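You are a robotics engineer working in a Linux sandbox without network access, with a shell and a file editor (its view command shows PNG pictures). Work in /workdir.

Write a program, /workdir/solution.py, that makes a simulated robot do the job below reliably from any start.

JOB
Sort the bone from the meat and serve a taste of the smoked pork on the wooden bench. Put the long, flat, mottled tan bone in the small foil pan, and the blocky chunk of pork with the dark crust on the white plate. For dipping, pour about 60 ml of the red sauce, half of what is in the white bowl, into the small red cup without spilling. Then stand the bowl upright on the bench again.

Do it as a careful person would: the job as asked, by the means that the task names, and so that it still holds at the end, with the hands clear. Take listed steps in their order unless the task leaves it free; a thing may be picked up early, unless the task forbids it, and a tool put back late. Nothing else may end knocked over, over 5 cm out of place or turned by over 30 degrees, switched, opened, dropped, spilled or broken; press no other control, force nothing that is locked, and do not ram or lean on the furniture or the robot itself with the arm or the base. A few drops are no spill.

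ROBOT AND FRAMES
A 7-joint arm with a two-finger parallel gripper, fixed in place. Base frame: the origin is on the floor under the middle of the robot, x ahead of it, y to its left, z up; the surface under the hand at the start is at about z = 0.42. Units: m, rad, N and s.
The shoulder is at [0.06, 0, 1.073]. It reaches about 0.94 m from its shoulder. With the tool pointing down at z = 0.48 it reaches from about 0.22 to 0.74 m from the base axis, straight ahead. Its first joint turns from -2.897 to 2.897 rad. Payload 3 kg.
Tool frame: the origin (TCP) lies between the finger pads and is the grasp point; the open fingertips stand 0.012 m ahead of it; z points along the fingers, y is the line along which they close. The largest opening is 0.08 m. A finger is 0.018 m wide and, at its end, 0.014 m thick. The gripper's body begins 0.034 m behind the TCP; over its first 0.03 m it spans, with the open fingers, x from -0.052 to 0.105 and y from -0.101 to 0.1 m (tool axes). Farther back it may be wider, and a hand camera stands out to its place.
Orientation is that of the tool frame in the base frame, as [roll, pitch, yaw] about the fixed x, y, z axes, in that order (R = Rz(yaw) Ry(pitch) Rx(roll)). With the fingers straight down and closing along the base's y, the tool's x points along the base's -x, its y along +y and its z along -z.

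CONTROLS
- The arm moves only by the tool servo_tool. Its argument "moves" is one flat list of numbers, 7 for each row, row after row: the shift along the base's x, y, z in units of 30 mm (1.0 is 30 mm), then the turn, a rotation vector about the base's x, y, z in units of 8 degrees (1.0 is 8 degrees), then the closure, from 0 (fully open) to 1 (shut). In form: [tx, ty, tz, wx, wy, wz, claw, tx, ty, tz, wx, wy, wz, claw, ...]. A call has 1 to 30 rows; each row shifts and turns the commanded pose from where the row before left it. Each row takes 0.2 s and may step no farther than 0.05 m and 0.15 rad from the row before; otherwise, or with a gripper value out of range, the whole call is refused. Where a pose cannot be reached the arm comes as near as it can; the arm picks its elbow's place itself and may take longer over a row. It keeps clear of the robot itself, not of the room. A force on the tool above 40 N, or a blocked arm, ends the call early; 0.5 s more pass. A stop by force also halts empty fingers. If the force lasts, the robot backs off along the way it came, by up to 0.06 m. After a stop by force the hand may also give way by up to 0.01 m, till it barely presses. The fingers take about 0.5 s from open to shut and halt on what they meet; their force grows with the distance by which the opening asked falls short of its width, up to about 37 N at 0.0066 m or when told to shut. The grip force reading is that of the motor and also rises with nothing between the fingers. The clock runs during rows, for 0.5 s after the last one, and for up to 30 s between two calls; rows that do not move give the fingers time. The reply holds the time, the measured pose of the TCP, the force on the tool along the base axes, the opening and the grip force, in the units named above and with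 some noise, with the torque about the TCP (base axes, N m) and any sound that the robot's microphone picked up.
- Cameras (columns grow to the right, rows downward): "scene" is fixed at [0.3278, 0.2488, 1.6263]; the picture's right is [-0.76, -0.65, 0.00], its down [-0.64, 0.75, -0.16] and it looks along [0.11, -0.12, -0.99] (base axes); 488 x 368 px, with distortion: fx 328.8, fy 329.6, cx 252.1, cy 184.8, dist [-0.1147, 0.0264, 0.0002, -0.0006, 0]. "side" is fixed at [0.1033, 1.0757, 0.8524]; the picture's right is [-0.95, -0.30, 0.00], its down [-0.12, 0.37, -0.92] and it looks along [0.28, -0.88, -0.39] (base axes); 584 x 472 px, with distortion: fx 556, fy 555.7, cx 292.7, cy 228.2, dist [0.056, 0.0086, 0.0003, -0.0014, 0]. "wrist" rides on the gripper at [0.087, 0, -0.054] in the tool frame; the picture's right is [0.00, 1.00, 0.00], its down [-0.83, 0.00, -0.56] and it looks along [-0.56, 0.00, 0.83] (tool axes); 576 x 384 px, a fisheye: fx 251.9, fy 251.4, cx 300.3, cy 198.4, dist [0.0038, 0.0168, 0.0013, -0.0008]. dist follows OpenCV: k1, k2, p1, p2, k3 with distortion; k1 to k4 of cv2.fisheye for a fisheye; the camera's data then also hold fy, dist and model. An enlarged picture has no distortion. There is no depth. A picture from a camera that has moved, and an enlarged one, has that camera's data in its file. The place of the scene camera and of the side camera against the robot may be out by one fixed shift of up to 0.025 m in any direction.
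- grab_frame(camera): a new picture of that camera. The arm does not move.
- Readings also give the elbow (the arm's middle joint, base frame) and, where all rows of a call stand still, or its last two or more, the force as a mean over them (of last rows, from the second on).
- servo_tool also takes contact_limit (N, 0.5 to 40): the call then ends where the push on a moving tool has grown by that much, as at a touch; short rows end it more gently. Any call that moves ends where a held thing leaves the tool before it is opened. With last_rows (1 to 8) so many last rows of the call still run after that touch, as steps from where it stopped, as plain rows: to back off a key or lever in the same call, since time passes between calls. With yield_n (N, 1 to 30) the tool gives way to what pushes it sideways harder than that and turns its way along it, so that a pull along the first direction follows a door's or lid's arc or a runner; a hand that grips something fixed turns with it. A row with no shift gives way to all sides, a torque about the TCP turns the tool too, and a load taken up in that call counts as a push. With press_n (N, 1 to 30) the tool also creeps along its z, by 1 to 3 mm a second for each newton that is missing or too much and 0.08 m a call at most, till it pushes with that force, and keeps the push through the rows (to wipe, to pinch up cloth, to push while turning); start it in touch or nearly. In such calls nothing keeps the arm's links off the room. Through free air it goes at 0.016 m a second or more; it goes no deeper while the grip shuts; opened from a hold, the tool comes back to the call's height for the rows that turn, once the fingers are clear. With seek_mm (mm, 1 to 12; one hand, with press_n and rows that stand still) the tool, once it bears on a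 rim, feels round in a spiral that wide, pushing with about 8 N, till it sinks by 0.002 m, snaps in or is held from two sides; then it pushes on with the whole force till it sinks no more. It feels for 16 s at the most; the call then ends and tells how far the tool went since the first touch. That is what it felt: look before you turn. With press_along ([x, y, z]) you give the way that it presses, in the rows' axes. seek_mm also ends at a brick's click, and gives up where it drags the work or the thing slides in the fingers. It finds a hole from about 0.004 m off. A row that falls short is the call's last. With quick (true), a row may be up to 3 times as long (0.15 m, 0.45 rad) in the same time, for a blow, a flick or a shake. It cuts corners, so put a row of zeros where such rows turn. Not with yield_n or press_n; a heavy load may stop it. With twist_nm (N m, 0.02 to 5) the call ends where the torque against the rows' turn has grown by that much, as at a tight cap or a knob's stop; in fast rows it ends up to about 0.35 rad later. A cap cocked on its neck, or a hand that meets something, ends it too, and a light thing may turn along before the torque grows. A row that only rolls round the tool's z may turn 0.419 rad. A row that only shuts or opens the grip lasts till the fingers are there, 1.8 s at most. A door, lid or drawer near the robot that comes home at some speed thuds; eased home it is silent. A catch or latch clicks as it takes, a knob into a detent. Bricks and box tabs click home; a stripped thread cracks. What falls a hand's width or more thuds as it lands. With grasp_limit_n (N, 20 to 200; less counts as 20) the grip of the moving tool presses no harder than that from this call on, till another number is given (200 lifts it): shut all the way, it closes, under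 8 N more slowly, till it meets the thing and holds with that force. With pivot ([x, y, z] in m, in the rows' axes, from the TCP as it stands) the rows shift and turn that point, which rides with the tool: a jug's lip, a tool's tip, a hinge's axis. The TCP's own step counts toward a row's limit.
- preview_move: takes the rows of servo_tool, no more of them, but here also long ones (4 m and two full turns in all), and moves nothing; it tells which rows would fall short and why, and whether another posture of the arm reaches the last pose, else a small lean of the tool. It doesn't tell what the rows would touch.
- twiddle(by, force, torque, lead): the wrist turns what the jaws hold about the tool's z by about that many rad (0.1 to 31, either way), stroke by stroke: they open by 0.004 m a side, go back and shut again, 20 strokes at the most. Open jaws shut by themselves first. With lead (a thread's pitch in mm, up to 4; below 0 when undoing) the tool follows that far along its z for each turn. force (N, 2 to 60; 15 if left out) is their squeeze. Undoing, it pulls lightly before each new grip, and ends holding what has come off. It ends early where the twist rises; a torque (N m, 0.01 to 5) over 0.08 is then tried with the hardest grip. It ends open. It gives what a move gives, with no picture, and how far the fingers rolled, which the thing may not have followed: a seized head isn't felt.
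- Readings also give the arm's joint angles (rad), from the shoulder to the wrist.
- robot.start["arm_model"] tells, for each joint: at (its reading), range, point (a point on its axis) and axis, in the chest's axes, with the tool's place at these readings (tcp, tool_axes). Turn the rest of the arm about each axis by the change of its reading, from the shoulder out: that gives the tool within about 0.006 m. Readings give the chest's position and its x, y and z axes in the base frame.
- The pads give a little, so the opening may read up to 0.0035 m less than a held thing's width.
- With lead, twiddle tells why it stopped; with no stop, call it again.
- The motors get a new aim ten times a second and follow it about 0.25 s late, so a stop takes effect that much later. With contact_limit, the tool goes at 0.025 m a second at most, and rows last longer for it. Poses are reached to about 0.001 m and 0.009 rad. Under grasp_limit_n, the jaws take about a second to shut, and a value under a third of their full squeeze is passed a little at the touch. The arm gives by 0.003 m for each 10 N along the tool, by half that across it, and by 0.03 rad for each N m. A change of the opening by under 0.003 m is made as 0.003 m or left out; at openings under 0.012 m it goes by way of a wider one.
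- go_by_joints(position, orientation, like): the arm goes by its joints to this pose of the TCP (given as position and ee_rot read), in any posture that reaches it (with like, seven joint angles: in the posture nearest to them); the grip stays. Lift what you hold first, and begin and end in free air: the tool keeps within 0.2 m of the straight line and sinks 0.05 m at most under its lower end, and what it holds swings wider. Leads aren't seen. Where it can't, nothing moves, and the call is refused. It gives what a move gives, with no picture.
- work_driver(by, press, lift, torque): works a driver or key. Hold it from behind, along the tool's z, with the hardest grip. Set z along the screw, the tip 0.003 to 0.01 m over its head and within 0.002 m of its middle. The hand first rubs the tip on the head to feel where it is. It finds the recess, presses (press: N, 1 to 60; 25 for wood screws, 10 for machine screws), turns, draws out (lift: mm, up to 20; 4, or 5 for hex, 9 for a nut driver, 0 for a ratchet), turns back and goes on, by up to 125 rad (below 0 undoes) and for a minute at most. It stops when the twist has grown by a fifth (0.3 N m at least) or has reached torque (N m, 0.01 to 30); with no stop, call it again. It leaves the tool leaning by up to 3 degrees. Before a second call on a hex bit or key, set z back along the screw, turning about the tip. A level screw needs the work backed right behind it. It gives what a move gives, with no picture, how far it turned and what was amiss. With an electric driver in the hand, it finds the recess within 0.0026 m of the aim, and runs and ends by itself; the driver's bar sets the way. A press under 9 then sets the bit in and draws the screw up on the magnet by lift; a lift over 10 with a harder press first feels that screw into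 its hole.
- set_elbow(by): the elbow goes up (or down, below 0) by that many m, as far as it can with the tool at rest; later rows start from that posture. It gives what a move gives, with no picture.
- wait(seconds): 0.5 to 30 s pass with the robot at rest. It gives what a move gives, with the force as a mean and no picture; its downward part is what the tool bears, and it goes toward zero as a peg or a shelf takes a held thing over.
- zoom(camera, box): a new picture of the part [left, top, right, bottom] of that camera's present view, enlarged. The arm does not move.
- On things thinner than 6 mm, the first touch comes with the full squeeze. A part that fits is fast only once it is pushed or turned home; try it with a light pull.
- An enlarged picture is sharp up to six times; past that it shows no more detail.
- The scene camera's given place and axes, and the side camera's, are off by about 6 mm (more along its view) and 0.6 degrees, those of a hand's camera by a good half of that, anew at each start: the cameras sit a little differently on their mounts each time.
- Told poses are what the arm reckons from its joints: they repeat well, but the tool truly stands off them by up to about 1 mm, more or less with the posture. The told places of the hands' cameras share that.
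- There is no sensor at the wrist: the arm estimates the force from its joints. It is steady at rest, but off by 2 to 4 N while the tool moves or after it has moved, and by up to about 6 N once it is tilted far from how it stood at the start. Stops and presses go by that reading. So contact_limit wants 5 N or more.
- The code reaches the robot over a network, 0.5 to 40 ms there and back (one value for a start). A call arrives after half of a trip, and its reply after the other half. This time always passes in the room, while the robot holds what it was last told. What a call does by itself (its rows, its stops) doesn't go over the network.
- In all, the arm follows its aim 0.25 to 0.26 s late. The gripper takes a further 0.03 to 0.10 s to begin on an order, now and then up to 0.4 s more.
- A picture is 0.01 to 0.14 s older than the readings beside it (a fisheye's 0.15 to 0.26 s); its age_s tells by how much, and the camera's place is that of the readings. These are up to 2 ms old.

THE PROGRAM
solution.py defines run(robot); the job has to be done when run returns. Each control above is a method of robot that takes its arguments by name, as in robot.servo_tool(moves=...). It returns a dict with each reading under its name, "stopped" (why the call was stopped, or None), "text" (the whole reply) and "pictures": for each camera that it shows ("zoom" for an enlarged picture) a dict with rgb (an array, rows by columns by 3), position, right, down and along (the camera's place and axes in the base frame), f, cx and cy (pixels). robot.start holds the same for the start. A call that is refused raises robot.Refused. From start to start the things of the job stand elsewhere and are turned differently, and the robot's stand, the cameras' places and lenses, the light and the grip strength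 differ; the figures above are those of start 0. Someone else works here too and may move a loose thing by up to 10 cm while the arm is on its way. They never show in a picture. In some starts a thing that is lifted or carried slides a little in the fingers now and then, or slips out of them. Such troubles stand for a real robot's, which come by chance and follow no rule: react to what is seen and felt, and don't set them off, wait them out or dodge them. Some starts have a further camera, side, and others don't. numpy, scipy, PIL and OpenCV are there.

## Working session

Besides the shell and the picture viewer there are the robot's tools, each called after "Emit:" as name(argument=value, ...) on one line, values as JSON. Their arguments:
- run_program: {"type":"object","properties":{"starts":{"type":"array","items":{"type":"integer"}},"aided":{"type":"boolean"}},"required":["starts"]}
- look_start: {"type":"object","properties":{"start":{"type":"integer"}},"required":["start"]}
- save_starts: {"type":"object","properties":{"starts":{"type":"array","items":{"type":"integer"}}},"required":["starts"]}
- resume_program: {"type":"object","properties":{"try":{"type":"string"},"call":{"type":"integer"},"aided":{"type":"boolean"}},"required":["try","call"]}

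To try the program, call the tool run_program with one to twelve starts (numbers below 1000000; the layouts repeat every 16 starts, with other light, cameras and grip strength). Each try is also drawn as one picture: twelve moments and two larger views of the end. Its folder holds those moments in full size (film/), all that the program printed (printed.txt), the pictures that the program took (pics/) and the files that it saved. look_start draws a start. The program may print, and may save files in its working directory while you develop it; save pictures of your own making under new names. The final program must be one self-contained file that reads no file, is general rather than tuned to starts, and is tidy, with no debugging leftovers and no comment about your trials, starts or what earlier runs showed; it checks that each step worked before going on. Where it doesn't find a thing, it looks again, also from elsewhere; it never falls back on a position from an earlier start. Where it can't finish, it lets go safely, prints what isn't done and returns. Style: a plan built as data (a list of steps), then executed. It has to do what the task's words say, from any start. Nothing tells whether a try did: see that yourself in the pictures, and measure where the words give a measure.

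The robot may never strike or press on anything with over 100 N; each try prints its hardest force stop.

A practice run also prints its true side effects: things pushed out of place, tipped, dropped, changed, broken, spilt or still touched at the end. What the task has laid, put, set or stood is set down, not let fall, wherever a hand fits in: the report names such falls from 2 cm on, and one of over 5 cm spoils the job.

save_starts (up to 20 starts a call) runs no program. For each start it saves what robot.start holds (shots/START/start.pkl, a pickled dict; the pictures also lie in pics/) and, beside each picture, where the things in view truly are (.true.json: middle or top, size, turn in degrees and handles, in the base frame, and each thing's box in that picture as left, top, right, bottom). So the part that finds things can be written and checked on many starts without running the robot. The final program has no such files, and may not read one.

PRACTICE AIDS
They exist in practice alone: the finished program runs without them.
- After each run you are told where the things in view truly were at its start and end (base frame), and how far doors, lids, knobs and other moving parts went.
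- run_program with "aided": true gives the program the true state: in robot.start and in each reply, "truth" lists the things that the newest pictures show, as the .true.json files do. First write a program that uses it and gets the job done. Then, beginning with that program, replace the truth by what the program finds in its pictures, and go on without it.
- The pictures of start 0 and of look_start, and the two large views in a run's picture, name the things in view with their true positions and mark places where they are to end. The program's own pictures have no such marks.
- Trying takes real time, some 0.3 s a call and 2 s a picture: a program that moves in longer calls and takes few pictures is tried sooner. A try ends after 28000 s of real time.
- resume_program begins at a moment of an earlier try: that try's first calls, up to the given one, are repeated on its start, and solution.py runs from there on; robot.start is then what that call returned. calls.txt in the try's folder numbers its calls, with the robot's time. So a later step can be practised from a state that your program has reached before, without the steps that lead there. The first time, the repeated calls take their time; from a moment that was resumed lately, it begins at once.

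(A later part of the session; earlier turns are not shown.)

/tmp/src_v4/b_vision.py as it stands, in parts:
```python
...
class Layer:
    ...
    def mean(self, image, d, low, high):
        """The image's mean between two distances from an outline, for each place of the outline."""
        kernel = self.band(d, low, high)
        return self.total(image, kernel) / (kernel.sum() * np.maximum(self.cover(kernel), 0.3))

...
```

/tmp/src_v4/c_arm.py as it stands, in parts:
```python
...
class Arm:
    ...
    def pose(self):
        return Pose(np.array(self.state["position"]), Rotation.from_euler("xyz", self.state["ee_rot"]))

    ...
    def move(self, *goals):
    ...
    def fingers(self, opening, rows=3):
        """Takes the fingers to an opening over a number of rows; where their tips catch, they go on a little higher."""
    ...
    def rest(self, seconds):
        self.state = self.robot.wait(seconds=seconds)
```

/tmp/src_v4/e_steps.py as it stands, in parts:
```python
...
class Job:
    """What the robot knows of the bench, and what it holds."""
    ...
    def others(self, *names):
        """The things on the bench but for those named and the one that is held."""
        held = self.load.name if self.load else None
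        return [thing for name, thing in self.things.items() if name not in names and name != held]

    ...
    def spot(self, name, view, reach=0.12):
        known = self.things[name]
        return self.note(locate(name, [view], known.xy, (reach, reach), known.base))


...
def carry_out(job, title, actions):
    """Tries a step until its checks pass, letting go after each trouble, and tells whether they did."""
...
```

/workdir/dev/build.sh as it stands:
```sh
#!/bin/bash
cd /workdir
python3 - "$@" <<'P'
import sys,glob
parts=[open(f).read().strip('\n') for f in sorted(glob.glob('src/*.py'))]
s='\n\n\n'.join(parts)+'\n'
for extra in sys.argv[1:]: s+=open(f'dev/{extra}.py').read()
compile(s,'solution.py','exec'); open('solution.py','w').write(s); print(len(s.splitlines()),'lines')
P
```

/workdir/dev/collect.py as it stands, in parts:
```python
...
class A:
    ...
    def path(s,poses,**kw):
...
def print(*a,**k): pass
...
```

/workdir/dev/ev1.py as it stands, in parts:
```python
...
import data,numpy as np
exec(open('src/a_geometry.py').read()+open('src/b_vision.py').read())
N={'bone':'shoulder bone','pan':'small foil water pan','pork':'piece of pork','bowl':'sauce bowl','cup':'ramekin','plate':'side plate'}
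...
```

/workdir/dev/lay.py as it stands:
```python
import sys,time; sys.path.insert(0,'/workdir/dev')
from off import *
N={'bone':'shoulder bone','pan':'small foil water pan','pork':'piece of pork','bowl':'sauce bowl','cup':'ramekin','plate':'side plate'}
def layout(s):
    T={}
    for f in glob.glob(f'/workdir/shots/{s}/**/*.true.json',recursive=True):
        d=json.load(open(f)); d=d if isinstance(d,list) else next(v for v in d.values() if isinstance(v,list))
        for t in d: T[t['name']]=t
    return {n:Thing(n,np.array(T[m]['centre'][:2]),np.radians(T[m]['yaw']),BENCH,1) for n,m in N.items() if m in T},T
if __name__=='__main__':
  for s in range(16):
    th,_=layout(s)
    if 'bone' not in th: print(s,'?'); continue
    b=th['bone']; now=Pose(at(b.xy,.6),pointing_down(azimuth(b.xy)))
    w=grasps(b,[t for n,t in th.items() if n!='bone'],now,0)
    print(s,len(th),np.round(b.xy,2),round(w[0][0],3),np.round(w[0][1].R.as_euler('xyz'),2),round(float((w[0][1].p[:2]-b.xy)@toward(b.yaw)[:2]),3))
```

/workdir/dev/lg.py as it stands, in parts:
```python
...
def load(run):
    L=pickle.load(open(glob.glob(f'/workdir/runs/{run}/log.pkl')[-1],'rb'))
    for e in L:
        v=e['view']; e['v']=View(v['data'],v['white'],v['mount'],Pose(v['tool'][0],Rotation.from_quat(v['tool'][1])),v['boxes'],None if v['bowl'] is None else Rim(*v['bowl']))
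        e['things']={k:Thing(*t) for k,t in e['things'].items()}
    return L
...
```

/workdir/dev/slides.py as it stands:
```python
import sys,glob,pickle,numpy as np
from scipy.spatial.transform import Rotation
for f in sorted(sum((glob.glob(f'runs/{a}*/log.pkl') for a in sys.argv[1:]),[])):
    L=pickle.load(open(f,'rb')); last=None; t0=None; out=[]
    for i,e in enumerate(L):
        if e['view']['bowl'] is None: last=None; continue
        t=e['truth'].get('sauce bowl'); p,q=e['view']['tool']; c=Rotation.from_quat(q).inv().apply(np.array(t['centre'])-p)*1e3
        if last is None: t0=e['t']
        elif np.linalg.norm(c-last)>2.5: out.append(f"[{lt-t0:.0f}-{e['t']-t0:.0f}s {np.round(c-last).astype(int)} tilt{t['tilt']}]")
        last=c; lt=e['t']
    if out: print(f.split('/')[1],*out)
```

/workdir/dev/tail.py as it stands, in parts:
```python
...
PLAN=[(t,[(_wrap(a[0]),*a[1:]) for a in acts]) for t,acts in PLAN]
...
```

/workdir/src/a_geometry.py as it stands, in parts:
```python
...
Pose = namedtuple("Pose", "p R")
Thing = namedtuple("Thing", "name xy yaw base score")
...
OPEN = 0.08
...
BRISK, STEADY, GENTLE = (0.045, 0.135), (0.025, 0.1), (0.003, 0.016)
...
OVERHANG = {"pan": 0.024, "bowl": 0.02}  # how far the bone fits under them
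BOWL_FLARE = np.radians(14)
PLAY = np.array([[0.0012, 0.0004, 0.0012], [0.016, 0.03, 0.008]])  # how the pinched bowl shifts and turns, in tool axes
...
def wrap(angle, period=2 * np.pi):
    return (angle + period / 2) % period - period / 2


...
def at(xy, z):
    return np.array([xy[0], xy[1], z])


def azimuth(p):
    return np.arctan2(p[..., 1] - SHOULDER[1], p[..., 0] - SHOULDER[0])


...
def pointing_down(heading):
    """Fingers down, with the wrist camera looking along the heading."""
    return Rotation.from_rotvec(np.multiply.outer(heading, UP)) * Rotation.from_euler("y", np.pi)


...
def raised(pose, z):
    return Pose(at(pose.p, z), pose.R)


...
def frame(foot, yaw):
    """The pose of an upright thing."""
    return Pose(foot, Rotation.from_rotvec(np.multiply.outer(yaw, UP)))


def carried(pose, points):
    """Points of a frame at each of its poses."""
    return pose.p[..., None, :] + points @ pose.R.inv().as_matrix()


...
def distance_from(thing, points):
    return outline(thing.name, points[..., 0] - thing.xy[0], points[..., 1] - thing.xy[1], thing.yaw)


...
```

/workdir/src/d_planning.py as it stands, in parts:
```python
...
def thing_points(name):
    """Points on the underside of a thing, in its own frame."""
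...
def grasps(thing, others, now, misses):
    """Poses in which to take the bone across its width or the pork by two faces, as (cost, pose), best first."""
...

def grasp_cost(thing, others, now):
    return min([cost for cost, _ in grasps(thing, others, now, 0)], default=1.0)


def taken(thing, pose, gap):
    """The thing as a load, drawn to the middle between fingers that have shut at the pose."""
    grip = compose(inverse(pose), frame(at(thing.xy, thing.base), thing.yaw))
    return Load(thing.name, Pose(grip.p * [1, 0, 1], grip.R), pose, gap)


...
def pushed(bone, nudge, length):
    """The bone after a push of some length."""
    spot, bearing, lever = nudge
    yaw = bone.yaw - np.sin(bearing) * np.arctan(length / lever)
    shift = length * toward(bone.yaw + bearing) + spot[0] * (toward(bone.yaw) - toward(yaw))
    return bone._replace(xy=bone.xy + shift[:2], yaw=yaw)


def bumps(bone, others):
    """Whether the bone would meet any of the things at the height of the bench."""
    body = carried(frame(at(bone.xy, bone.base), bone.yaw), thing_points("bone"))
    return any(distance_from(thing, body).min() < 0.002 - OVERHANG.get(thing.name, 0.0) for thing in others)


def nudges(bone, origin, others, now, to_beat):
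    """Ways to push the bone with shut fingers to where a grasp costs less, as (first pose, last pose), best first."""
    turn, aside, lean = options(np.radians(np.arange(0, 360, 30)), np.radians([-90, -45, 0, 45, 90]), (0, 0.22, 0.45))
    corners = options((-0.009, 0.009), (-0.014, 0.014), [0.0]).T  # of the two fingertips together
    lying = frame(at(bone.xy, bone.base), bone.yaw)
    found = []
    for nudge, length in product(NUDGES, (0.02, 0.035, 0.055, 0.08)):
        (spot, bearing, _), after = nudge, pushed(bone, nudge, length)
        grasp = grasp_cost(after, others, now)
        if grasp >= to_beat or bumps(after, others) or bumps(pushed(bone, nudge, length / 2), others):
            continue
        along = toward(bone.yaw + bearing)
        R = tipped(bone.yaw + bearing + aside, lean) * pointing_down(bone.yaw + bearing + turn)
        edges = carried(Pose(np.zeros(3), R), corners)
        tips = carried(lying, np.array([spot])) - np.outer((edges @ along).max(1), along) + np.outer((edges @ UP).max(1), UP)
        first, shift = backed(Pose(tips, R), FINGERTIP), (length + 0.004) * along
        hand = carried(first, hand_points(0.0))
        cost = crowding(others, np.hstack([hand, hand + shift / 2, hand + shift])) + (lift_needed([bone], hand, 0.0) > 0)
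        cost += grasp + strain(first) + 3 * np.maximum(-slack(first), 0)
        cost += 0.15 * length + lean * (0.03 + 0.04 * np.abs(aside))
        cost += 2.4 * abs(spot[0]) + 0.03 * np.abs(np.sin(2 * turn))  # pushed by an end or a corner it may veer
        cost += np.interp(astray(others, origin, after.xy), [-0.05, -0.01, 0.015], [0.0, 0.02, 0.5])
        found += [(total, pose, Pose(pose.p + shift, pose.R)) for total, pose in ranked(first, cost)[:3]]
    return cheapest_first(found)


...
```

View /workdir/view/a.png

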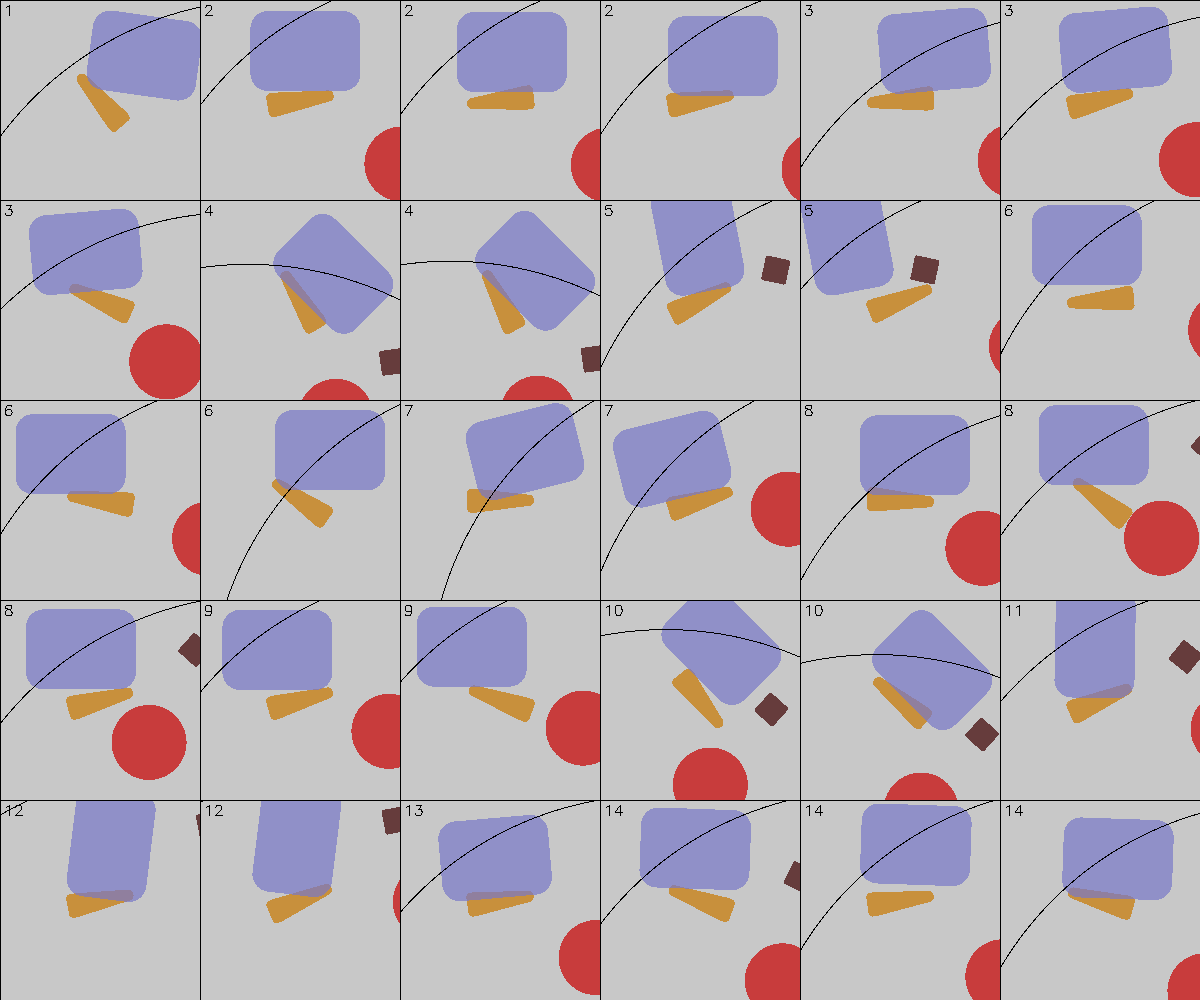

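```bash
cd /workdir; python3 - <<'P'
p='src/d_planning.py'; s=open(p).read()
old=s[s.index('def grasp_cost('):s.index('def taken(')]
s=s.replace(old,'')
old=s[s.index('def bumps('):s.index('def nudges(')]
new='''def gaps(bone, others):
    """How far each point of the bone is from the nearest thing, down at the bench."""
    body = carried(frame(at(bone.xy, bone.base), bone.yaw), thing_points("bone"))
    return np.min([distance_from(thing, body) + OVERHANG.get(thing.name, 0.0) for thing in others], 0)


def hardship(bone, others, now):
    """The cost of the bone's best grasp or, where it has none, one over JAMMED that falls with the room round it."""
    costs = [cost for cost, _ in grasps(bone, others, now, 0)]
    return min(costs[0], JAMMED) if costs else JAMMED + 1.5 * (0.11 - np.minimum(gaps(bone, others), 0.1).mean())


'''
s=s.replace(old,new)
s=s.replace('''        grasp = grasp_cost(after, others, now)
        if grasp >= to_beat or bumps(after, others) or bumps(pushed(bone, nudge, length / 2), others):
''','''        grasp = hardship(after, others, now)
        if grasp >= to_beat or min(gaps(after, others).min(), gaps(pushed(bone, nudge, length / 2), others).min()) < 0.002:
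''').replace("cost += 2.4 * abs(spot[0])","cost += 1.6 * abs(spot[0])").replace("found += [(total, pose, Pose(pose.p + shift, pose.R)) for","found += [(total, pose, Pose(pose.p + shift, pose.R), after) for")
open(p,'w').write(s)
p='src/a_geometry.py'; s=open(p).read()
s=s.replace('BOWL_FLARE =','JAMMED = 0.2\nBOWL_FLARE =',1); open(p,'w').write(s)
P
cat > dev/ev17.py <<'P'
import sys,pickle; sys.path.insert(0,'/workdir/dev')
from lay import *
from multiprocessing import Pool
def one(r):
    s,k,b=r; th,_=layout(s); b=Thing(*b); oth=[t for n,t in th.items() if n!='bone']
    now=Pose(at(b.xy,.6),pointing_down(azimuth(b.xy)))
    for n in range(5):
        h=hardship(b,oth,now)
        if h<=JAMMED: return (s,k,tuple(r[2]),n)
        w=nudges(b,th['bone'].xy,oth,now,h-0.01)
        if not w: return (s,k,tuple(r[2]),-n-1)
        b=w[0][2]
    return (s,k,tuple(r[2]),-9)
if __name__=='__main__':
    R=[r for r in pickle.load(open('/tmp/land.pkl','rb')) if r[1]!='direct']
    O=Pool(2).map(one,R); pickle.dump(O,open('/tmp/land2.pkl','wb'))
    print(sorted(Counter((k,n) for _,k,_,n in O).items()))
P
time OMP_NUM_THREADS=1 python3 dev/ev17.py
```

```text
[(('old', 1), 86), (('stuck', -2), 1), (('stuck', -1), 58), (('stuck', 2), 5), (('swing', 1), 50)]
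real	1m19.552s
user	2m21.774s
sys	0m13.674s
```

```bash
cd /workdir; python3 - <<'P'
p='src/d_planning.py'; s=open(p).read()
old=s[s.index('def gaps('):s.index('def nudges(')]
new='''def bumps(bone, others):
    """Whether the bone would meet any of the things, down at the bench."""
    body = carried(frame(at(bone.xy, bone.base), bone.yaw), thing_points("bone"))
    return any(distance_from(thing, body).min() < 0.002 - OVERHANG.get(thing.name, 0.0) for thing in others)


'''
s=s.replace(old,new)
s=s.replace('def taken(','''def grasp_cost(thing, others, now):
    return min([cost for cost, _ in grasps(thing, others, now, 0)], default=1.0)


def taken(''',1)
s=s.replace('''        grasp = hardship(after, others, now)
        if grasp >= to_beat or min(gaps(after, others).min(), gaps(pushed(bone, nudge, length / 2), others).min()) < 0.002:
''','''        grasp = grasp_cost(after, others, now)
        if grasp >= to_beat or bumps(after, others) or bumps(pushed(bone, nudge, length / 2), others):
''').replace("cost += 1.6 * abs(spot[0])","cost += 2.2 * abs(spot[0])").replace("pose.R), after) for","pose.R)) for")
open(p,'w').write(s)
p='src/a_geometry.py'; s=open(p).read()
s=s.replace('JAMMED = 0.2\n','',1); open(p,'w').write(s)
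P
diff -r /tmp/src_v4 src; cat dev/tail.py | head -70
cat > dev/exp_swing.py <<'P'

# ======== experiment: bone step only, reporting the pushes
_sb=make_room
def make_room(job):
    b=job.things['bone']; _sb(job); a=job.things['bone']
    if a is not b: print('pushed',np.round((a.xy-b.xy)*1e3),round(np.degrees(wrap(a.yaw-b.yaw))),round(grasp_cost(a,job.others('bone'),job.arm.pose),3))
def run(robot):
    job=Job(robot); job.arm.rest(1.5); job.arm.fingers(OPEN)
    for title,actions in PLAN[:2]: print(carry_out(job,title,actions))
P
dev/build.sh exp_swing
```

```text
diff -r /tmp/src_v4/a_geometry.py src/a_geometry.py
63,65c63,67
< # Where a fingertip begins to push the bone, in the bone's frame, and along which bearing.
< NUDGES = [([0.008, -0.025, 0.002], np.pi / 2), ([0.008, 0.025, 0.002], -np.pi / 2),
<           ([-0.075, 0.0, 0.002], 0.0), ([0.075, 0.0, 0.002], np.pi)]
---
> # Where a fingertip begins to push the bone, in the bone's frame; along which bearing; how far from there it pivots.
> NUDGES = [([-0.075, 0.0, 0.002], 0.0, np.inf), ([0.075, 0.0, 0.002], np.pi, np.inf)]
> NUDGES += [([along, -side * across, 0.002], side * np.pi / 2, lever) for side in (-1, 1)
>            for along, across, lever in ((0.008, 0.025, np.inf), (-0.045, 0.018, 0.085), (0.048, 0.029, -0.085))]
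> OVERHANG = {"pan": 0.024, "bowl": 0.02}  # how far the bone fits under them
diff -r /tmp/src_v4/d_planning.py src/d_planning.py
150a151,164
> def pushed(bone, nudge, length):
>     """The bone after a push of some length."""
>     spot, bearing, lever = nudge
>     yaw = bone.yaw - np.sin(bearing) * np.arctan(length / lever)
>     shift = length * toward(bone.yaw + bearing) + spot[0] * (toward(bone.yaw) - toward(yaw))
>     return bone._replace(xy=bone.xy + shift[:2], yaw=yaw)
> 
> 
> def bumps(bone, others):
>     """Whether the bone would meet any of the things, down at the bench."""
>     body = carried(frame(at(bone.xy, bone.base), bone.yaw), thing_points("bone"))
>     return any(distance_from(thing, body).min() < 0.002 - OVERHANG.get(thing.name, 0.0) for thing in others)
> 
> 
156d169
<     body = carried(lying, thing_points("bone")) + 0.01 * UP
158,161c171,174
<     for (spot, bearing), length in product(NUDGES, (0.02, 0.035, 0.055, 0.08)):
<         along = toward(bone.yaw + bearing)
<         grasp = grasp_cost(bone._replace(xy=bone.xy + length * along[:2]), others, now)
<         if grasp >= to_beat or lift_needed(others, np.vstack([body + length / 2 * along, body + length * along]), 0.002) > 0:
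---
>     for nudge, length in product(NUDGES, (0.02, 0.035, 0.055, 0.08)):
>         (spot, bearing, _), after = nudge, pushed(bone, nudge, length)
>         grasp = grasp_cost(after, others, now)
>         if grasp >= to_beat or bumps(after, others) or bumps(pushed(bone, nudge, length / 2), others):
162a176
>         along = toward(bone.yaw + bearing)
171,172c185,186
<         cost += 0.18 * abs(np.cos(bearing)) + 0.03 * np.abs(np.sin(2 * turn))  # pushed by an end or a corner it may veer
<         cost += np.interp(astray(others, origin, lying.p + length * along), [-0.05, -0.01, 0.015], [0.0, 0.02, 0.5])
---
>         cost += 2.2 * abs(spot[0]) + 0.03 * np.abs(np.sin(2 * turn))  # pushed by an end or a corner it may veer
>         cost += np.interp(astray(others, origin, after.xy), [-0.05, -0.01, 0.015], [0.0, 0.02, 0.5])


# ======== development logging
import pickle as _pk, time as _tm, traceback as _tb
_LOG=[]; _TXT=[]; _T={}
_N={'bone':'shoulder bone','pan':'small foil water pan','pork':'piece of pork','bowl':'sauce bowl','cup':'ramekin','plate':'side plate'}
_J=[None]
def _say(*a): _TXT.append(f"{_J[0].arm.state['t'] if _J[0] else 0:6.1f} "+' '.join(str(x) for x in a))
class _R:
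    def __init__(s,r): s.r=r; s.start=r.start; s.Refused=r.Refused; s.n=0
    def __getattr__(s,k):
        def f(**kw):
            o=getattr(s.r,k)(**kw); s.n+=1
            for t in o.get('truth',[]): _T[t['name']]=t
            if k=='servo_tool':
                _TXT.append(f"   #{s.n} t{o['t']:.1f} n{len(kw['moves'])//7} p{o['position']} e{o['ee_rot']} F{o['force']} gap{o['finger_gap']} {o['finger_force']} {(o['stopped'] or '')[:110]} {[ (q,o[q]) for q in o if 'reach' in q]}")
            if k=='preview_move' and 'would fall short' in o: _TXT.append('   preview: '+str(o['would fall short'])[:170])
            return o
        return f
_view=Job.view
def _v(self,picture):
    v=_view(self,picture)
    if not _LOG or _LOG[-1]['view']['data'] is not picture:
        _LOG.append(dict(call=self.robot.n,t=self.arm.state['t'],view=dict(data=picture,white=v.white,mount=self.mount,tool=(v.tool.p,v.tool.R.as_quat()),boxes=v.boxes,bowl=None if v.bowl is None else tuple(v.bowl)),truth=dict(_T),step=_S[-1],things={k:tuple(t) for k,t in self.things.items()}))
    return v
Job.view=_v
_S=['']
_locate=locate
def locate(name,views,centre,reach,base=BENCH):
    th=_locate(name,views,centre,reach,base); t=_T.get(_N[name]); e=''
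    if t:
        per={'bone':360,'pan':180,'pork':90}.get(name)
        e=f"err {np.linalg.norm(th.xy-t['centre'][:2])*1e3:.0f}"+(f"/{wrap(np.degrees(th.yaw)-t['yaw'],per):+.0f}" if per else '')
    _say(f"see[{len(_LOG)-1}] {name} r{reach[0]} {np.round(th.xy,3)} {np.degrees(th.yaw):.0f} s{th.score:.2f}{'' if th.score>=SURE[name] else ' LOW'} z{views[0].tool.p[2]:.3f} {e}")
    return th
_fit=fit_rim
def fit_rim(view,name,rim,*a):
    q,r=_fit(view,name,rim,*a); t=_T.get(_N[name])
    _say(f"rim[{len(_LOG)-1}] {name} {np.round(r.centre,4)} moved {np.round((r.centre-rim.centre)*1e3,1)} tilt {np.degrees(np.arccos(np.clip(r.axis[2],-1,1))):.1f} (was {np.degrees(np.arccos(np.clip(rim.axis[2],-1,1))):.1f}) q{q:.2f}",(t['centre'],t['tilt']) if t else '')
    return q,r
_si=sauce_in
def sauce_in(*a):
    r=_si(*a); _say('sauce',a[1],r); return r
def _wrap(f):
    def g(job,*a):
        _J[0]=job; _S.append(f.__name__+str(a)); _say('==',f.__name__,a)
        try: return f(job,*a)
        except Trouble as e: _say('TROUBLE',e); raise
        finally:
            if f.__name__=='calibrate': _say('mount',np.round(job.mount*1e3,1))
    return g
PLAN=[(t,[(_wrap(a[0]),*a[1:]) for a in acts]) for t,acts in PLAN]
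_run=run
def run(robot):
    for t in robot.start.get('truth',[]): _T[t['name']]=t
    try: _run(_R(robot))
    except Exception: print(_tb.format_exc()[-700:])
    finally:
        open('log.txt','w').write('\n'.join(_TXT)+'\n'); _pk.dump(_LOG,open('log.pkl','wb'))
1431 lines
```

Emit:
resume_program(try="066_start148", call=35)

```text
start 148: the program crashed; ended at 70 s after 0 calls; force stops 0; side effects: pork right bone was dropped, not set down; shoulder bone was let fall 8 cm into its place; picture: runs/067_start148/film.png
truly, at the start (base frame, m): shoulder bone middle [0.609, -0.038, 0.426], turned 41.0 degrees; small foil water pan middle [0.721, -0.17, 0.445], turned -135.0 degrees; piece of pork middle [0.545, -0.289, 0.447], turned -82.0 degrees; side plate middle [0.161, -0.519, 0.43], turned -63.0 degrees; sauce bowl middle [0.436, -0.175, 0.451], turned 55.0 degrees; ramekin middle [0.352, -0.358, 0.443], turned 47.0 degrees; right deck bench top [0.311, -0.452, 0.42], turned -135.0 degrees; meat claw middle [0.79, 0.083, 0.431], turned -135.0 degrees
truly, at the end (base frame, m): shoulder bone middle [0.655, -0.123, 0.426], turned 31.0 degrees; small foil water pan middle [0.74, -0.198, 0.445], turned -126.0 degrees; piece of pork middle [0.545, -0.289, 0.447], turned -82.0 degrees; side plate middle [0.161, -0.519, 0.43], turned -63.0 degrees; sauce bowl middle [0.436, -0.175, 0.451], turned 55.0 degrees; ramekin middle [0.352, -0.358, 0.443], turned 47.0 degrees; right deck bench top [0.311, -0.452, 0.42], turned -135.0 degrees; meat claw middle [0.79, 0.083, 0.431], turned -135.0 degrees
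Traceback (most recent call last):
  File "solution.py", line 1430, in run
    job=Job(robot); job.arm.rest(1.5); job.arm.fingers(OPEN)
  File "solution.py", line 856, in __init__
    self.white, self.mount = bench_colour([robot.start["pictures"]["wrist"]]), np.zeros(3)
                                           ~~~~~~~~~~~~~~~~~~~~~~~^^^^^^^^^
KeyError: 'wrist'
```

```bash
cd /workdir; sed -i 's/^    job=Job(robot); job.arm.rest(1.5)/    robot.start["pictures"]=robot.grab_frame(camera="wrist")["pictures"]; job=Job(robot); job.arm.rest(1.5)/' dev/exp_swing.py; dev/build.sh exp_swing
```

```text
1431 lines
```

Emit:
resume_program(try="066_start148", call=35)

```text
start 148: the program ran to its end; ended at 200 s after 63 calls; force stops 0; side effects: none; picture: runs/068_start148/film.png
truly, at the start (base frame, m): shoulder bone middle [0.609, -0.038, 0.426], turned 41.0 degrees; small foil water pan middle [0.721, -0.17, 0.445], turned -135.0 degrees; piece of pork middle [0.545, -0.289, 0.447], turned -82.0 degrees; side plate middle [0.161, -0.519, 0.43], turned -63.0 degrees; sauce bowl middle [0.436, -0.175, 0.451], turned 55.0 degrees; ramekin middle [0.352, -0.358, 0.443], turned 47.0 degrees; right deck bench top [0.311, -0.452, 0.42], turned -135.0 degrees; meat claw middle [0.79, 0.083, 0.431], turned -135.0 degrees
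truly, at the end (base frame, m): shoulder bone middle [0.728, -0.192, 0.453], turned -31.0 degrees; small foil water pan middle [0.743, -0.2, 0.445], turned -129.0 degrees; piece of pork middle [0.545, -0.289, 0.447], turned -82.0 degrees; side plate middle [0.161, -0.519, 0.43], turned -63.0 degrees; sauce bowl middle [0.436, -0.175, 0.451], turned 55.0 degrees; ramekin middle [0.352, -0.358, 0.443], turned 47.0 degrees; right deck bench top [0.311, -0.452, 0.42], turned -135.0 degrees; meat claw middle [0.79, 0.083, 0.431], turned -135.0 degrees
True
pushed [-3. 26.] -50 0.017
True
```

View /workdir/runs/068_start148/film.png

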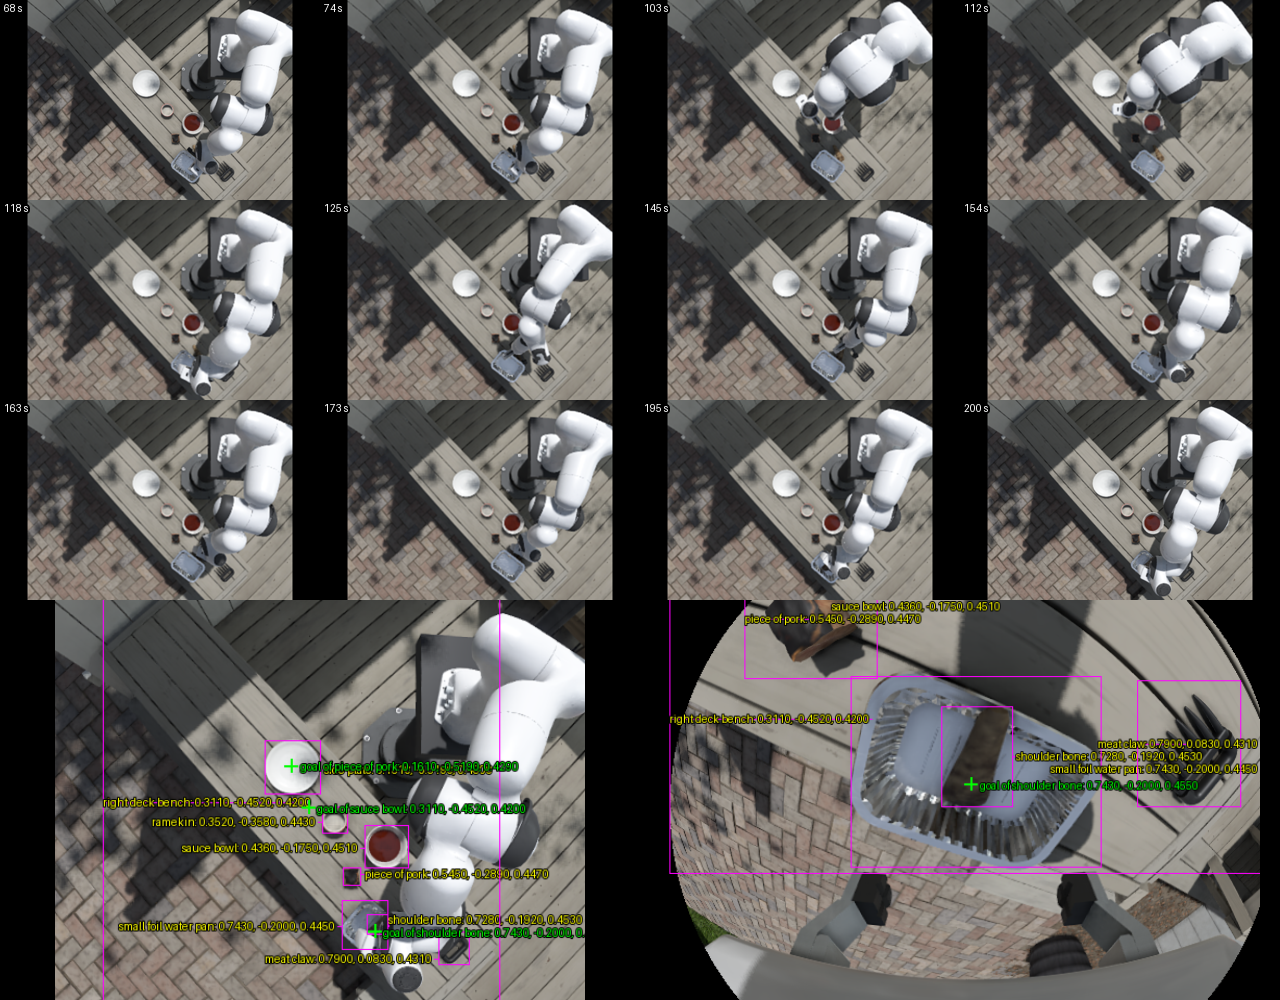

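```bash
cd /workdir; cat dev/exp_slide.py dev/exp_grip.py | head -60; sed -n 86,100p runs/066_start146/calls.txt | tr '\n' ';'; grep -n "SQUEEZE" dev/*.py | grep -v solution_v | head
cat > dev/exp_firm.py <<'P'

# ======== experiment: lift the held bowl with a given squeeze
def run(robot):
    arm=Arm(robot); arm.claw=1.0; arm.pace=GENTLE
    print('before',arm.state['finger_gap'],arm.state['finger_force'],arm.state['position'])
    arm.state=robot.servo_tool(moves=[0,0,0,0,0,0,1.0]*3,grasp_limit_n=200)
    print('firm',arm.state['finger_gap'],arm.state['finger_force'])
    try: arm.move(raised(arm.pose,arm.pose.p[2]+0.057)); arm.rest(3)
    except Trouble as e: print(e)
    print('after',arm.state['finger_gap'],arm.state['finger_force'],arm.state['position'])
    arm.rest(1.5); print(arm.state['finger_gap'])
P
dev/build.sh exp_firm
```

```text
def run(robot):
    job=Job(robot); arm=job.arm; arm.claw=0.5
    job.white=np.float32(WHITE); job.mount=np.array(MOUNT)
    def tr(): return [t for t in robot.grab_frame(camera='wrist')['truth'] if t['name']=='sauce bowl'][0]
    def rep(tag):
        t=tr(); print(tag,np.round(arm.pose.R.inv().apply(t['centre']-arm.pose.p)*1e3),t['tilt'],arm.gap,end=' | ')
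    c=np.array(tr()['centre']); b=np.arctan2(c[1]-arm.pose.p[1],c[0]-arm.pose.p[0])
    side=1 if abs(wrap(b+np.pi/2-heading_of(arm.pose)))<1 else -1
    R=tipped(0.0,-np.radians(FLARE))*pointing_down(side*np.pi/2)
    down=(tipped(0.0,-np.radians(14))*pointing_down(side*np.pi/2)).apply(UP)
    grip=inverse(Pose(np.array([0.0015-RADIUS["bowl"],0.0,HEIGHT["bowl"]])+DEPTH*down,R*Rotation.from_rotvec([0,np.radians(PITCH),0])))
    grasp=compose(frame(at(c,BENCH),b),inverse(grip))
    arm.move(backed(grasp,.05)); arm.touch(grasp,8); arm.fingers(0,6)
    job.load,arm.pace=Load('bowl',grip,arm.pose,arm.gap),GENTLE
    arm.move(upright(job,at(c,BENCH+.025))); rep('lift'); feel_bowl(job); grip=job.load.grip
    def at_(z,d=0): 
        f=frame(at(c+d*toward(b),z),b); return compose(Pose(f.p,tipped(b,np.radians(TILT))*f.R),inverse(grip))
    arm.move(at_(.46)); rep('up')
    try: arm.move(at_(.54,.08)); rep('on')
    except Trouble as e: print(e)


def run(robot):
    arm=Arm(robot); arm.claw=0.5
    def rep(tag):
        t=[t for t in robot.grab_frame(camera='wrist')['truth'] if t['name']=='sauce bowl'][0]; s=arm.state
        print(tag,s['t'],np.round(arm.pose.R.inv().apply(t['centre']-arm.pose.p)*1e3),t['tilt'],arm.gap,s['finger_force'],s['force'][2])
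    arm.touch(backed(arm.pose,-0.003-DEEP),5,0.0007)
    arm.claw=1.0
    arm.state=robot.servo_tool(moves=[v for c in np.linspace(.5,1,7)[1:].tolist()+[1.]*3 for v in [0.]*6+[c]],grasp_limit_n=G)
    arm.pace=GENTLE; p=arm.pose
    try:
        arm.move(raised(p,p.p[2]+.025)); rep('lift')
        arm.move(raised(p,p.p[2]+.082)); rep('up')
        arm.move(Pose(p.p+[0.06,-0.02,.1],p.R)); rep('on')
        arm.move(Pose(p.p+[0.12,-0.04,.14],p.R)); rep('on2')
    except Trouble as e: print(e); rep('x')
86 154.9 s zoom;87 157.5 s servo_tool;88 157.8 s preview_move;89 159.5 s servo_tool;90 159.5 s grab_frame;91 159.5 s grab_frame;92 163.7 s servo_tool;93 163.7 s grab_frame;94 165.5 s servo_tool;95 168.3 s servo_tool;96 171.7 s servo_tool;97 171.7 s grab_frame;98 177.9 s servo_tool;99 179.9 s wait;100 182.4 s servo_tool;1433 lines
```

Emit:
resume_program(try="066_start146", call=97)

```text
start 146: the program ran to its end; ended at 185 s after 4 calls; force stops 0; side effects: spilled 6 ml or g; sauce bowl is still touched; something was spilt; picture: runs/069_start146/film.png
truly, at the start (base frame, m): shoulder bone middle [0.38, 0.331, 0.426], turned 0.0 degrees; small foil water pan middle [0.58, 0.331, 0.445], turned -90.0 degrees; piece of pork middle [0.552, 0.071, 0.447], turned 69.0 degrees; side plate middle [0.509, -0.326, 0.43], turned 142.0 degrees; sauce bowl middle [0.354, 0.138, 0.451], turned -103.0 degrees; ramekin middle [0.492, -0.07, 0.443], turned -146.0 degrees; right deck bench top [0.49, -0.25, 0.42], turned -90.0 degrees
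truly, at the end (base frame, m): shoulder bone middle [0.579, 0.336, 0.43], turned 74.0 degrees; small foil water pan middle [0.58, 0.331, 0.445], turned -90.0 degrees; piece of pork middle [0.51, -0.327, 0.453], turned 57.0 degrees; side plate middle [0.509, -0.326, 0.43], turned 142.0 degrees; sauce bowl middle [0.355, 0.135, 0.515], turned -104.0 degrees; ramekin middle [0.492, -0.07, 0.443], turned -146.0 degrees; right deck bench top [0.49, -0.25, 0.42], turned -90.0 degrees
before 0.004 17.9 [0.3816, 0.0743, 0.4859]
firm 0.0037 39.4
after 0.0037 39.9 [0.3816, 0.0743, 0.542]
0.0037
```

```bash
cd /workdir; cat > dev/exp_firm.py <<'P'

# ======== experiment: lift the held bowl with a given squeeze
G=20
def run(robot):
    arm=Arm(robot); arm.claw=1.0; arm.pace=GENTLE
    def rep(tag):
        t=[t for t in robot.grab_frame(camera='wrist')['truth'] if t['name']=='sauce bowl'][0]; s=arm.state
        print(tag,s['t'],np.round(arm.pose.R.inv().apply(t['centre']-arm.pose.p)*1e3),t['tilt'],arm.gap,s['finger_force'],s['position'][2])
    rep('before')
    arm.state=robot.servo_tool(moves=[0,0,0,0,0,0,1.0]*3,grasp_limit_n=G)
    try: arm.move(raised(arm.pose,arm.pose.p[2]+0.057)); rep('up'); arm.rest(3)
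    except Trouble as e: print(e)
    rep('after'); arm.rest(1.5); rep('later')
P
dev/build.sh exp_firm
```

```text
1435 lines
```

Emit:
resume_program(try="066_start146", call=97, aided=true)

```text
start 146: the program ran to its end; ended at 179 s after 6 calls; force stops 0; side effects: spilled 8 ml or g; sauce bowl is still touched; something was spilt; picture: runs/070_start146/film.png
truly, at the start (base frame, m): shoulder bone middle [0.38, 0.331, 0.426], turned 0.0 degrees; small foil water pan middle [0.58, 0.331, 0.445], turned -90.0 degrees; piece of pork middle [0.552, 0.071, 0.447], turned 69.0 degrees; side plate middle [0.509, -0.326, 0.43], turned 142.0 degrees; sauce bowl middle [0.354, 0.138, 0.451], turned -103.0 degrees; ramekin middle [0.492, -0.07, 0.443], turned -146.0 degrees; right deck bench top [0.49, -0.25, 0.42], turned -90.0 degrees
truly, at the end (base frame, m): shoulder bone middle [0.579, 0.336, 0.43], turned 74.0 degrees; small foil water pan middle [0.58, 0.331, 0.445], turned -90.0 degrees; piece of pork middle [0.51, -0.327, 0.453], turned 57.0 degrees; side plate middle [0.509, -0.326, 0.43], turned 142.0 degrees; sauce bowl middle [0.362, 0.123, 0.462], turned -106.0 degrees; ramekin middle [0.492, -0.07, 0.443], turned -146.0 degrees; right deck bench top [0.49, -0.25, 0.42], turned -90.0 degrees
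before 171.7 [-2. 59. 31.] 4 0.004 18.1 0.4858
a move was stopped in row 21: the held thing left the tool
after 177.2 [-3. 35. 78.] 27 0.0053 6.5 0.5299
later 179.2 [-2. 36. 78.] 27 0.005 20.6 0.5295
```

```bash
cd /workdir; sed -i 's/^G=20/G=200/' dev/exp_firm.py; dev/build.sh exp_firm
```

```text
1435 lines
```

Emit:
resume_program(try="066_start146", call=97, aided=true)

```text
start 146: the program ran to its end; ended at 185 s after 8 calls; force stops 0; side effects: spilled 10 ml or g; sauce bowl is still touched; something was spilt; picture: runs/071_start146/film.png
truly, at the start (base frame, m): shoulder bone middle [0.38, 0.331, 0.426], turned 0.0 degrees; small foil water pan middle [0.58, 0.331, 0.445], turned -90.0 degrees; piece of pork middle [0.552, 0.071, 0.447], turned 69.0 degrees; side plate middle [0.509, -0.326, 0.43], turned 142.0 degrees; sauce bowl middle [0.354, 0.138, 0.451], turned -103.0 degrees; ramekin middle [0.492, -0.07, 0.443], turned -146.0 degrees; right deck bench top [0.49, -0.25, 0.42], turned -90.0 degrees
truly, at the end (base frame, m): shoulder bone middle [0.579, 0.336, 0.43], turned 74.0 degrees; small foil water pan middle [0.58, 0.331, 0.445], turned -90.0 degrees; piece of pork middle [0.51, -0.327, 0.453], turned 57.0 degrees; side plate middle [0.509, -0.326, 0.43], turned 142.0 degrees; sauce bowl middle [0.355, 0.135, 0.518], turned -104.0 degrees; ramekin middle [0.492, -0.07, 0.443], turned -146.0 degrees; right deck bench top [0.49, -0.25, 0.42], turned -90.0 degrees
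before 171.7 [-2. 59. 31.] 4 0.004 18.1 0.4858
up 179.3 [-1. 59. 39.] 5 0.0037 40.2 0.5422
after 182.8 [-1. 59. 39.] 5 0.0037 39.9 0.5422
later 184.8 [-1. 59. 39.] 5 0.0037 40.0 0.5422
```

```bash
cd /workdir; cat > dev/exp_firm.py <<'P'

# ======== experiment: lift the held bowl with a given squeeze
SQUEEZE=200
def run(robot):
    arm=Arm(robot); arm.claw=0.5; arm.pace=GENTLE
    def rep(tag):
        t=[t for t in robot.grab_frame(camera='wrist')['truth'] if t['name']=='sauce bowl'][0]; s=arm.state
        print(tag,s['t'],np.round(arm.pose.R.inv().apply(t['centre']-arm.pose.p)*1e3),t['tilt'],arm.gap,s['finger_force'],s['position'][2])
    arm.fingers(0.0,8); rep('shut')
    try:
        arm.move(raised(arm.pose,arm.pose.p[2]+0.025)); rep('lift')
        arm.move(raised(arm.pose,arm.pose.p[2]+0.057)); rep('up'); arm.rest(3)
    except Trouble as e: print(e)
    rep('after')
P
dev/build.sh exp_firm; for d in runs/0{49,50,51,52,53,54,55}*; do echo "== $d $(grep -E '^(G|DEEP|FLARE|DEPTH|PITCH|TILT) ?=|^G,|^FLARE,' $d/solution.py | tr '\n' ' ' | cut -c1-120)"; head -c 420 $d/printed.txt; echo; done 2>/dev/null | head -90
```

```text
1436 lines
== runs/049_start113 
About 62 ml of sauce are in the cup.
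The job is done.

== runs/049_start117 
Trying to put the pork on the plate: a move was stopped in row 6: the held thing left the tool.
While letting go: the pork slipped out of the fingers.
About 59 ml of sauce are in the cup.
The job is done.

== runs/049_start120 
About 79 ml of sauce are in the cup.
The job is done.

== runs/050_start117 G=200;DEEP=0 
lift 177.9 [-4. 59. 36.] 5 0.0049 27.5 -6.0
up 184.4 [-4. 58. 36.] 4 0.0049 27.8 -5.3
a move was stopped in row 20: the held thing left the tool
x 188.7 [ -0. -23. 108.] 0 0.0 21.9 -0.9

== runs/051_start117 G=20;DEEP=0 
lift 177.9 [-5. 58. 37.] 5 0.0049 15.4 -6.1
up 185.1 [-4. 58. 37.] 4 0.0049 15.1 -5.4
on 193.0 [-4. 59. 37.] 4 0.0049 15.1 -4.8
on2 201.8 [-5. 58. 37.] 4 0.0049 14.9 -4.2

== runs/052_start117 G=200;DEEP=0.009 
lift 180.4 [-4. 59. 27.] 5 0.0049 28.2 -4.7
up 187.0 [-3. 60. 27.] 3 0.0051 28.6 -5.1
on 194.8 [-4. 59. 28.] 3 0.0051 28.2 -4.7
on2 203.8 [-3. 59. 28.] 4 0.0051 28.2 -4.4

== runs/053_start113 
28 cycles 5 slides 17 lost

== runs/053_start117 
15 cycles 2 slides 25 lost

== runs/053_start70 
44 cycles 4 slides 23 lost

== runs/053_start71 
8 cycles 3 slides 27 lost

== runs/053_start79 
15 cycles 4 slides 23 lost

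== runs/053_start83 
37 cycles 5 slides 43 lost

== runs/054_start113 
1 cycles 1 slides 27 lost

== runs/054_start117 
13 cycles 2 slides 112 lost

== runs/054_start70 
45 cycles 5 slides 51 lost

== runs/054_start71 
34 cycles 3 slides 19 lost

== runs/054_start79 
25 cycles 2 slides 36 lost

== runs/054_start83 
1 cycles 1 slides 52 lost

== runs/055_start113 
5 cycles 1 slides 25 lost

== runs/055_start117 
3 cycles 1 slides 23 lost

== runs/055_start70 
15 cycles 3 slides 13 lost

== runs/055_start71 
27 cycles 4 slides 21 lost

== runs/055_start74 
34 cycles 5 slides 15 lost

== runs/055_start79 
2 cycles 1 slides 0 lost

== runs/055_start83 
3 cycles 1 slides 0 lost

== runs/055_start97 
```

Emit:
resume_program(try="066_start146", call=94, aided=true)

```text
start 146: the program ran to its end; ended at 181 s after 8 calls; force stops 0; side effects: sauce bowl is still touched; something was spilt; picture: runs/072_start146/film.png
truly, at the start (base frame, m): shoulder bone middle [0.38, 0.331, 0.426], turned 0.0 degrees; small foil water pan middle [0.58, 0.331, 0.445], turned -90.0 degrees; piece of pork middle [0.552, 0.071, 0.447], turned 69.0 degrees; side plate middle [0.509, -0.326, 0.43], turned 142.0 degrees; sauce bowl middle [0.354, 0.138, 0.451], turned -103.0 degrees; ramekin middle [0.492, -0.07, 0.443], turned -146.0 degrees; right deck bench top [0.49, -0.25, 0.42], turned -90.0 degrees
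truly, at the end (base frame, m): shoulder bone middle [0.579, 0.336, 0.43], turned 74.0 degrees; small foil water pan middle [0.58, 0.331, 0.445], turned -90.0 degrees; piece of pork middle [0.51, -0.327, 0.453], turned 57.0 degrees; side plate middle [0.509, -0.326, 0.43], turned 142.0 degrees; sauce bowl middle [0.355, 0.137, 0.515], turned -104.0 degrees; ramekin middle [0.492, -0.07, 0.443], turned -146.0 degrees; right deck bench top [0.49, -0.25, 0.42], turned -90.0 degrees
shut 167.8 [-2. 60. 29.] 0 0.004 40.1 0.463
lift 171.2 [-2. 59. 31.] 3 0.0037 40.1 0.4866
up 177.7 [-2. 59. 44.] 4 0.0037 40.1 0.5429
after 181.2 [-2. 59. 44.] 4 0.0037 39.8 0.5429
```

```bash
cd /workdir; diff runs/053_start70/solution.py runs/054_start70/solution.py; echo ----; diff runs/053_start70/solution.py runs/055_start70/solution.py; echo ----; cat dev/exp_cycle.py; cat dev/cyc.py; python3 dev/slides.py 053 054 055 | cut -c1-330
```

```text
1362c1362
< CYCLES=48;VARIANTS=[(200,0),(20,0),(200,.009),(20,.009)]
---
> CYCLES=45;VARIANTS=[(20,.008)]
----
1345,1346c1345,1346
<         arm.pace=GENTLE; R=tipped(b,-np.radians(4.5))*g.R; up=Pose(g.p+.083*UP,R); note=''
<         try: arm.move(up,Pose(up.p+.09*way+.02*UP,R))
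---
>         arm.pace=GENTLE; R=tipped(b,-np.radians(4.5+V[2]))*g.R; up=Pose(g.p+.078*UP,R); arm.pace=(.007,.04); note=''
>         try: arm.move(up,Pose(up.p+.06*way+.02*UP,R))
1351c1351
<                 arm.pace=(.006,.03); arm.move(up,Pose(g.p+(.004+max(d,0)/1e3)*UP,R)); arm.touch(Pose(g.p,g.R),6)
---
>                 arm.pace=(.012,.06); arm.move(up,Pose(g.p+(.004+max(d,0)/1e3)*UP,tipped(b,-.08)*g.R)); arm.touch(Pose(g.p,g.R),6)
1360c1360
<         if dropped or level<fill-14 or k==13 and not slides: break
---
>         if dropped or level<fill-14 or k==24 and not slides: break
1362c1362
< CYCLES=48;VARIANTS=[(200,0),(20,0),(200,.009),(20,.009)]
---
> CYCLES=60;VARIANTS=[(200,0,13)]
----


_N={'bone':'shoulder bone','pan':'small foil water pan','pork':'piece of pork','bowl':'sauce bowl','cup':'ramekin','plate':'side plate'}
def run(robot):
    job=Job(robot); arm=job.arm; T={t['name']:t for t in robot.start['truth']}; out=open('log.txt','w')
    def upd():
        for t in robot.grab_frame(camera='wrist')['truth']: T[t['name']]=t
        return T['sauce bowl']
    def rel(t): return arm.pose.R.inv().apply(t['centre']-arm.pose.p)*1e3
    survey(job); calibrate(job); fill=level=sauce_seen(job,'bowl'); arm.fingers(.04,1)
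    ways=bowl_grasps(job.things['bowl'],job.things['cup'],job.others('bowl','cup'),arm.pose)
    _,g0,grip=first_in_reach(job,((way_to(job,backed(p,.052)),[p],gr) for p,gr in ways),'x')
    home=job.things['bowl'].xy.copy(); way=job.things['cup'].xy-home; way=at(way/np.linalg.norm(way),0)
    lip=compose(g0,grip).R.apply([1.,0,0]); b=np.arctan2(lip[1],lip[0]); k0=int(fill*100); slides=0; fresh=True
    for k in range(CYCLES):
        V=VARIANTS[(k+k0)%len(VARIANTS)]; G,DEEP=V[:2]
        if fresh: c=np.array(upd()['centre'][:2])
        g=backed(Pose(g0.p+at(c-home,0),g0.R),-DEEP); arm.pace=BRISK
        if fresh: arm.move(backed(g,.052+DEEP)); arm.pace=STEADY
        arm.move(g); arm.claw=1.0; fresh=False
        arm.state=robot.servo_tool(moves=[v for q in np.linspace(1-arm.gap/OPEN,1,7)[1:].tolist()+[1.]*3 for v in [0.]*6+[q]],grasp_limit_n=G)
        arm.pace=GENTLE; R=tipped(b,-np.radians(4.5))*g.R; up=Pose(g.p+.083*UP,R); note=''
        try: arm.move(up,Pose(up.p+.09*way+.02*UP,R))
        except Trouble as e: note=str(e)[12:60]
        t=upd(); r=rel(t); d=r[2]-(35-DEEP*1e3); gap=arm.gap; F=arm.state['finger_force']; dropped=gap<SHUT
        if not dropped:
            try:
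                arm.pace=(.006,.03); arm.move(up,Pose(g.p+(.004+max(d,0)/1e3)*UP,R)); arm.touch(Pose(g.p,g.R),6)
            except Trouble as e: note+=' back:'+str(e)[12:60]
        arm.fingers(.02,3); lost=0
        if d>3.5 or note or k%4==3:
            arm.pace=STEADY; arm.move(backed(arm.pose,.05)); arm.pace=BRISK; arm.fingers(.04,1); fresh=True
        if d>3.5 or note:
            job.things['bowl']=job.things['bowl']._replace(xy=np.array(upd()['centre'][:2]))
            now=sauce_seen(job,'bowl') or 0; lost=level-now; level=now; slides+=1
        out.write(repr(dict(V=V,d=round(float(d),1),tilt=t['tilt'],F=F,lost=round(lost,1),level=round(level),dropped=dropped,note=note))+'\n'); out.flush()
        if dropped or level<fill-14 or k==13 and not slides: break
    arm.pace=STEADY; arm.move(backed(arm.pose,.05)); print(k+1,'cycles',slides,'slides',round(fill-level),'lost')
import sys,glob,collections,numpy as np
R=collections.defaultdict(list)
for f in sum((glob.glob(f'/workdir/runs/{a}_*/log.txt') for a in sys.argv[1:]),[]):
    for l in open(f): e=eval(l); R[e['V']].append(e)
for V,E in sorted(R.items()):
    S=[e for e in E if e['d']>3.5 or e['note']]
    print(V,len(E),'lifts',len(S),'slides',sum(e['lost']>3.5 for e in S),'spills',sum(e['dropped'] for e in S),'drops; rest d %.1f tilt %.1f:'%(np.median([e['d'] for e in E]),np.median([e['tilt'] for e in E])),' '.join(f"{e['d']:.0f}/{e['lost']:.0f}"+('D' if e['dropped'] else '!' if e['note'] else '') for e in sorted(S,key=lambda e:e['d'])))
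```

```bash
cd /workdir; python3 dev/cyc.py 053 054 055
```

```text
(20, 0) 35 lifts 5 slides 2 spills 1 drops; rest d -0.3 tilt 1.0: 10/0 11/-2 15/0 79/19D 91/10!
(20, 0.008) 119 lifts 14 slides 7 spills 2 drops; rest d -0.5 tilt 1.0: 4/0 5/2 6/36 6/-2 7/-2 7/-2 8/19 9/11 10/0 10/0 17/42 74/114D 75/52D 102/27!
(20, 0.009) 37 lifts 5 slides 0 spills 0 drops; rest d -0.5 tilt 1.0: 5/0 6/-2 7/0 7/0 13/0
(200, 0) 37 lifts 5 slides 3 spills 1 drops; rest d -0.4 tilt 1.0: 7/19 7/0 9/27 15/2 63/25D
(200, 0, 13) 99 lifts 18 slides 8 spills 6 drops; rest d -0.4 tilt 14.0: 4/6 4/2 6/0 7/0 7/8 7/6 8/9 9/0 10/-2 12/2 22/11 24/0 56/21D 60/0D 61/25D 63/23D 63/0D 76/0D
(200, 0.009) 38 lifts 8 slides 3 spills 0 drops; rest d -0.3 tilt 1.0: 6/6 8/0 8/2 9/-2 15/0 15/15 18/39 25/0
```

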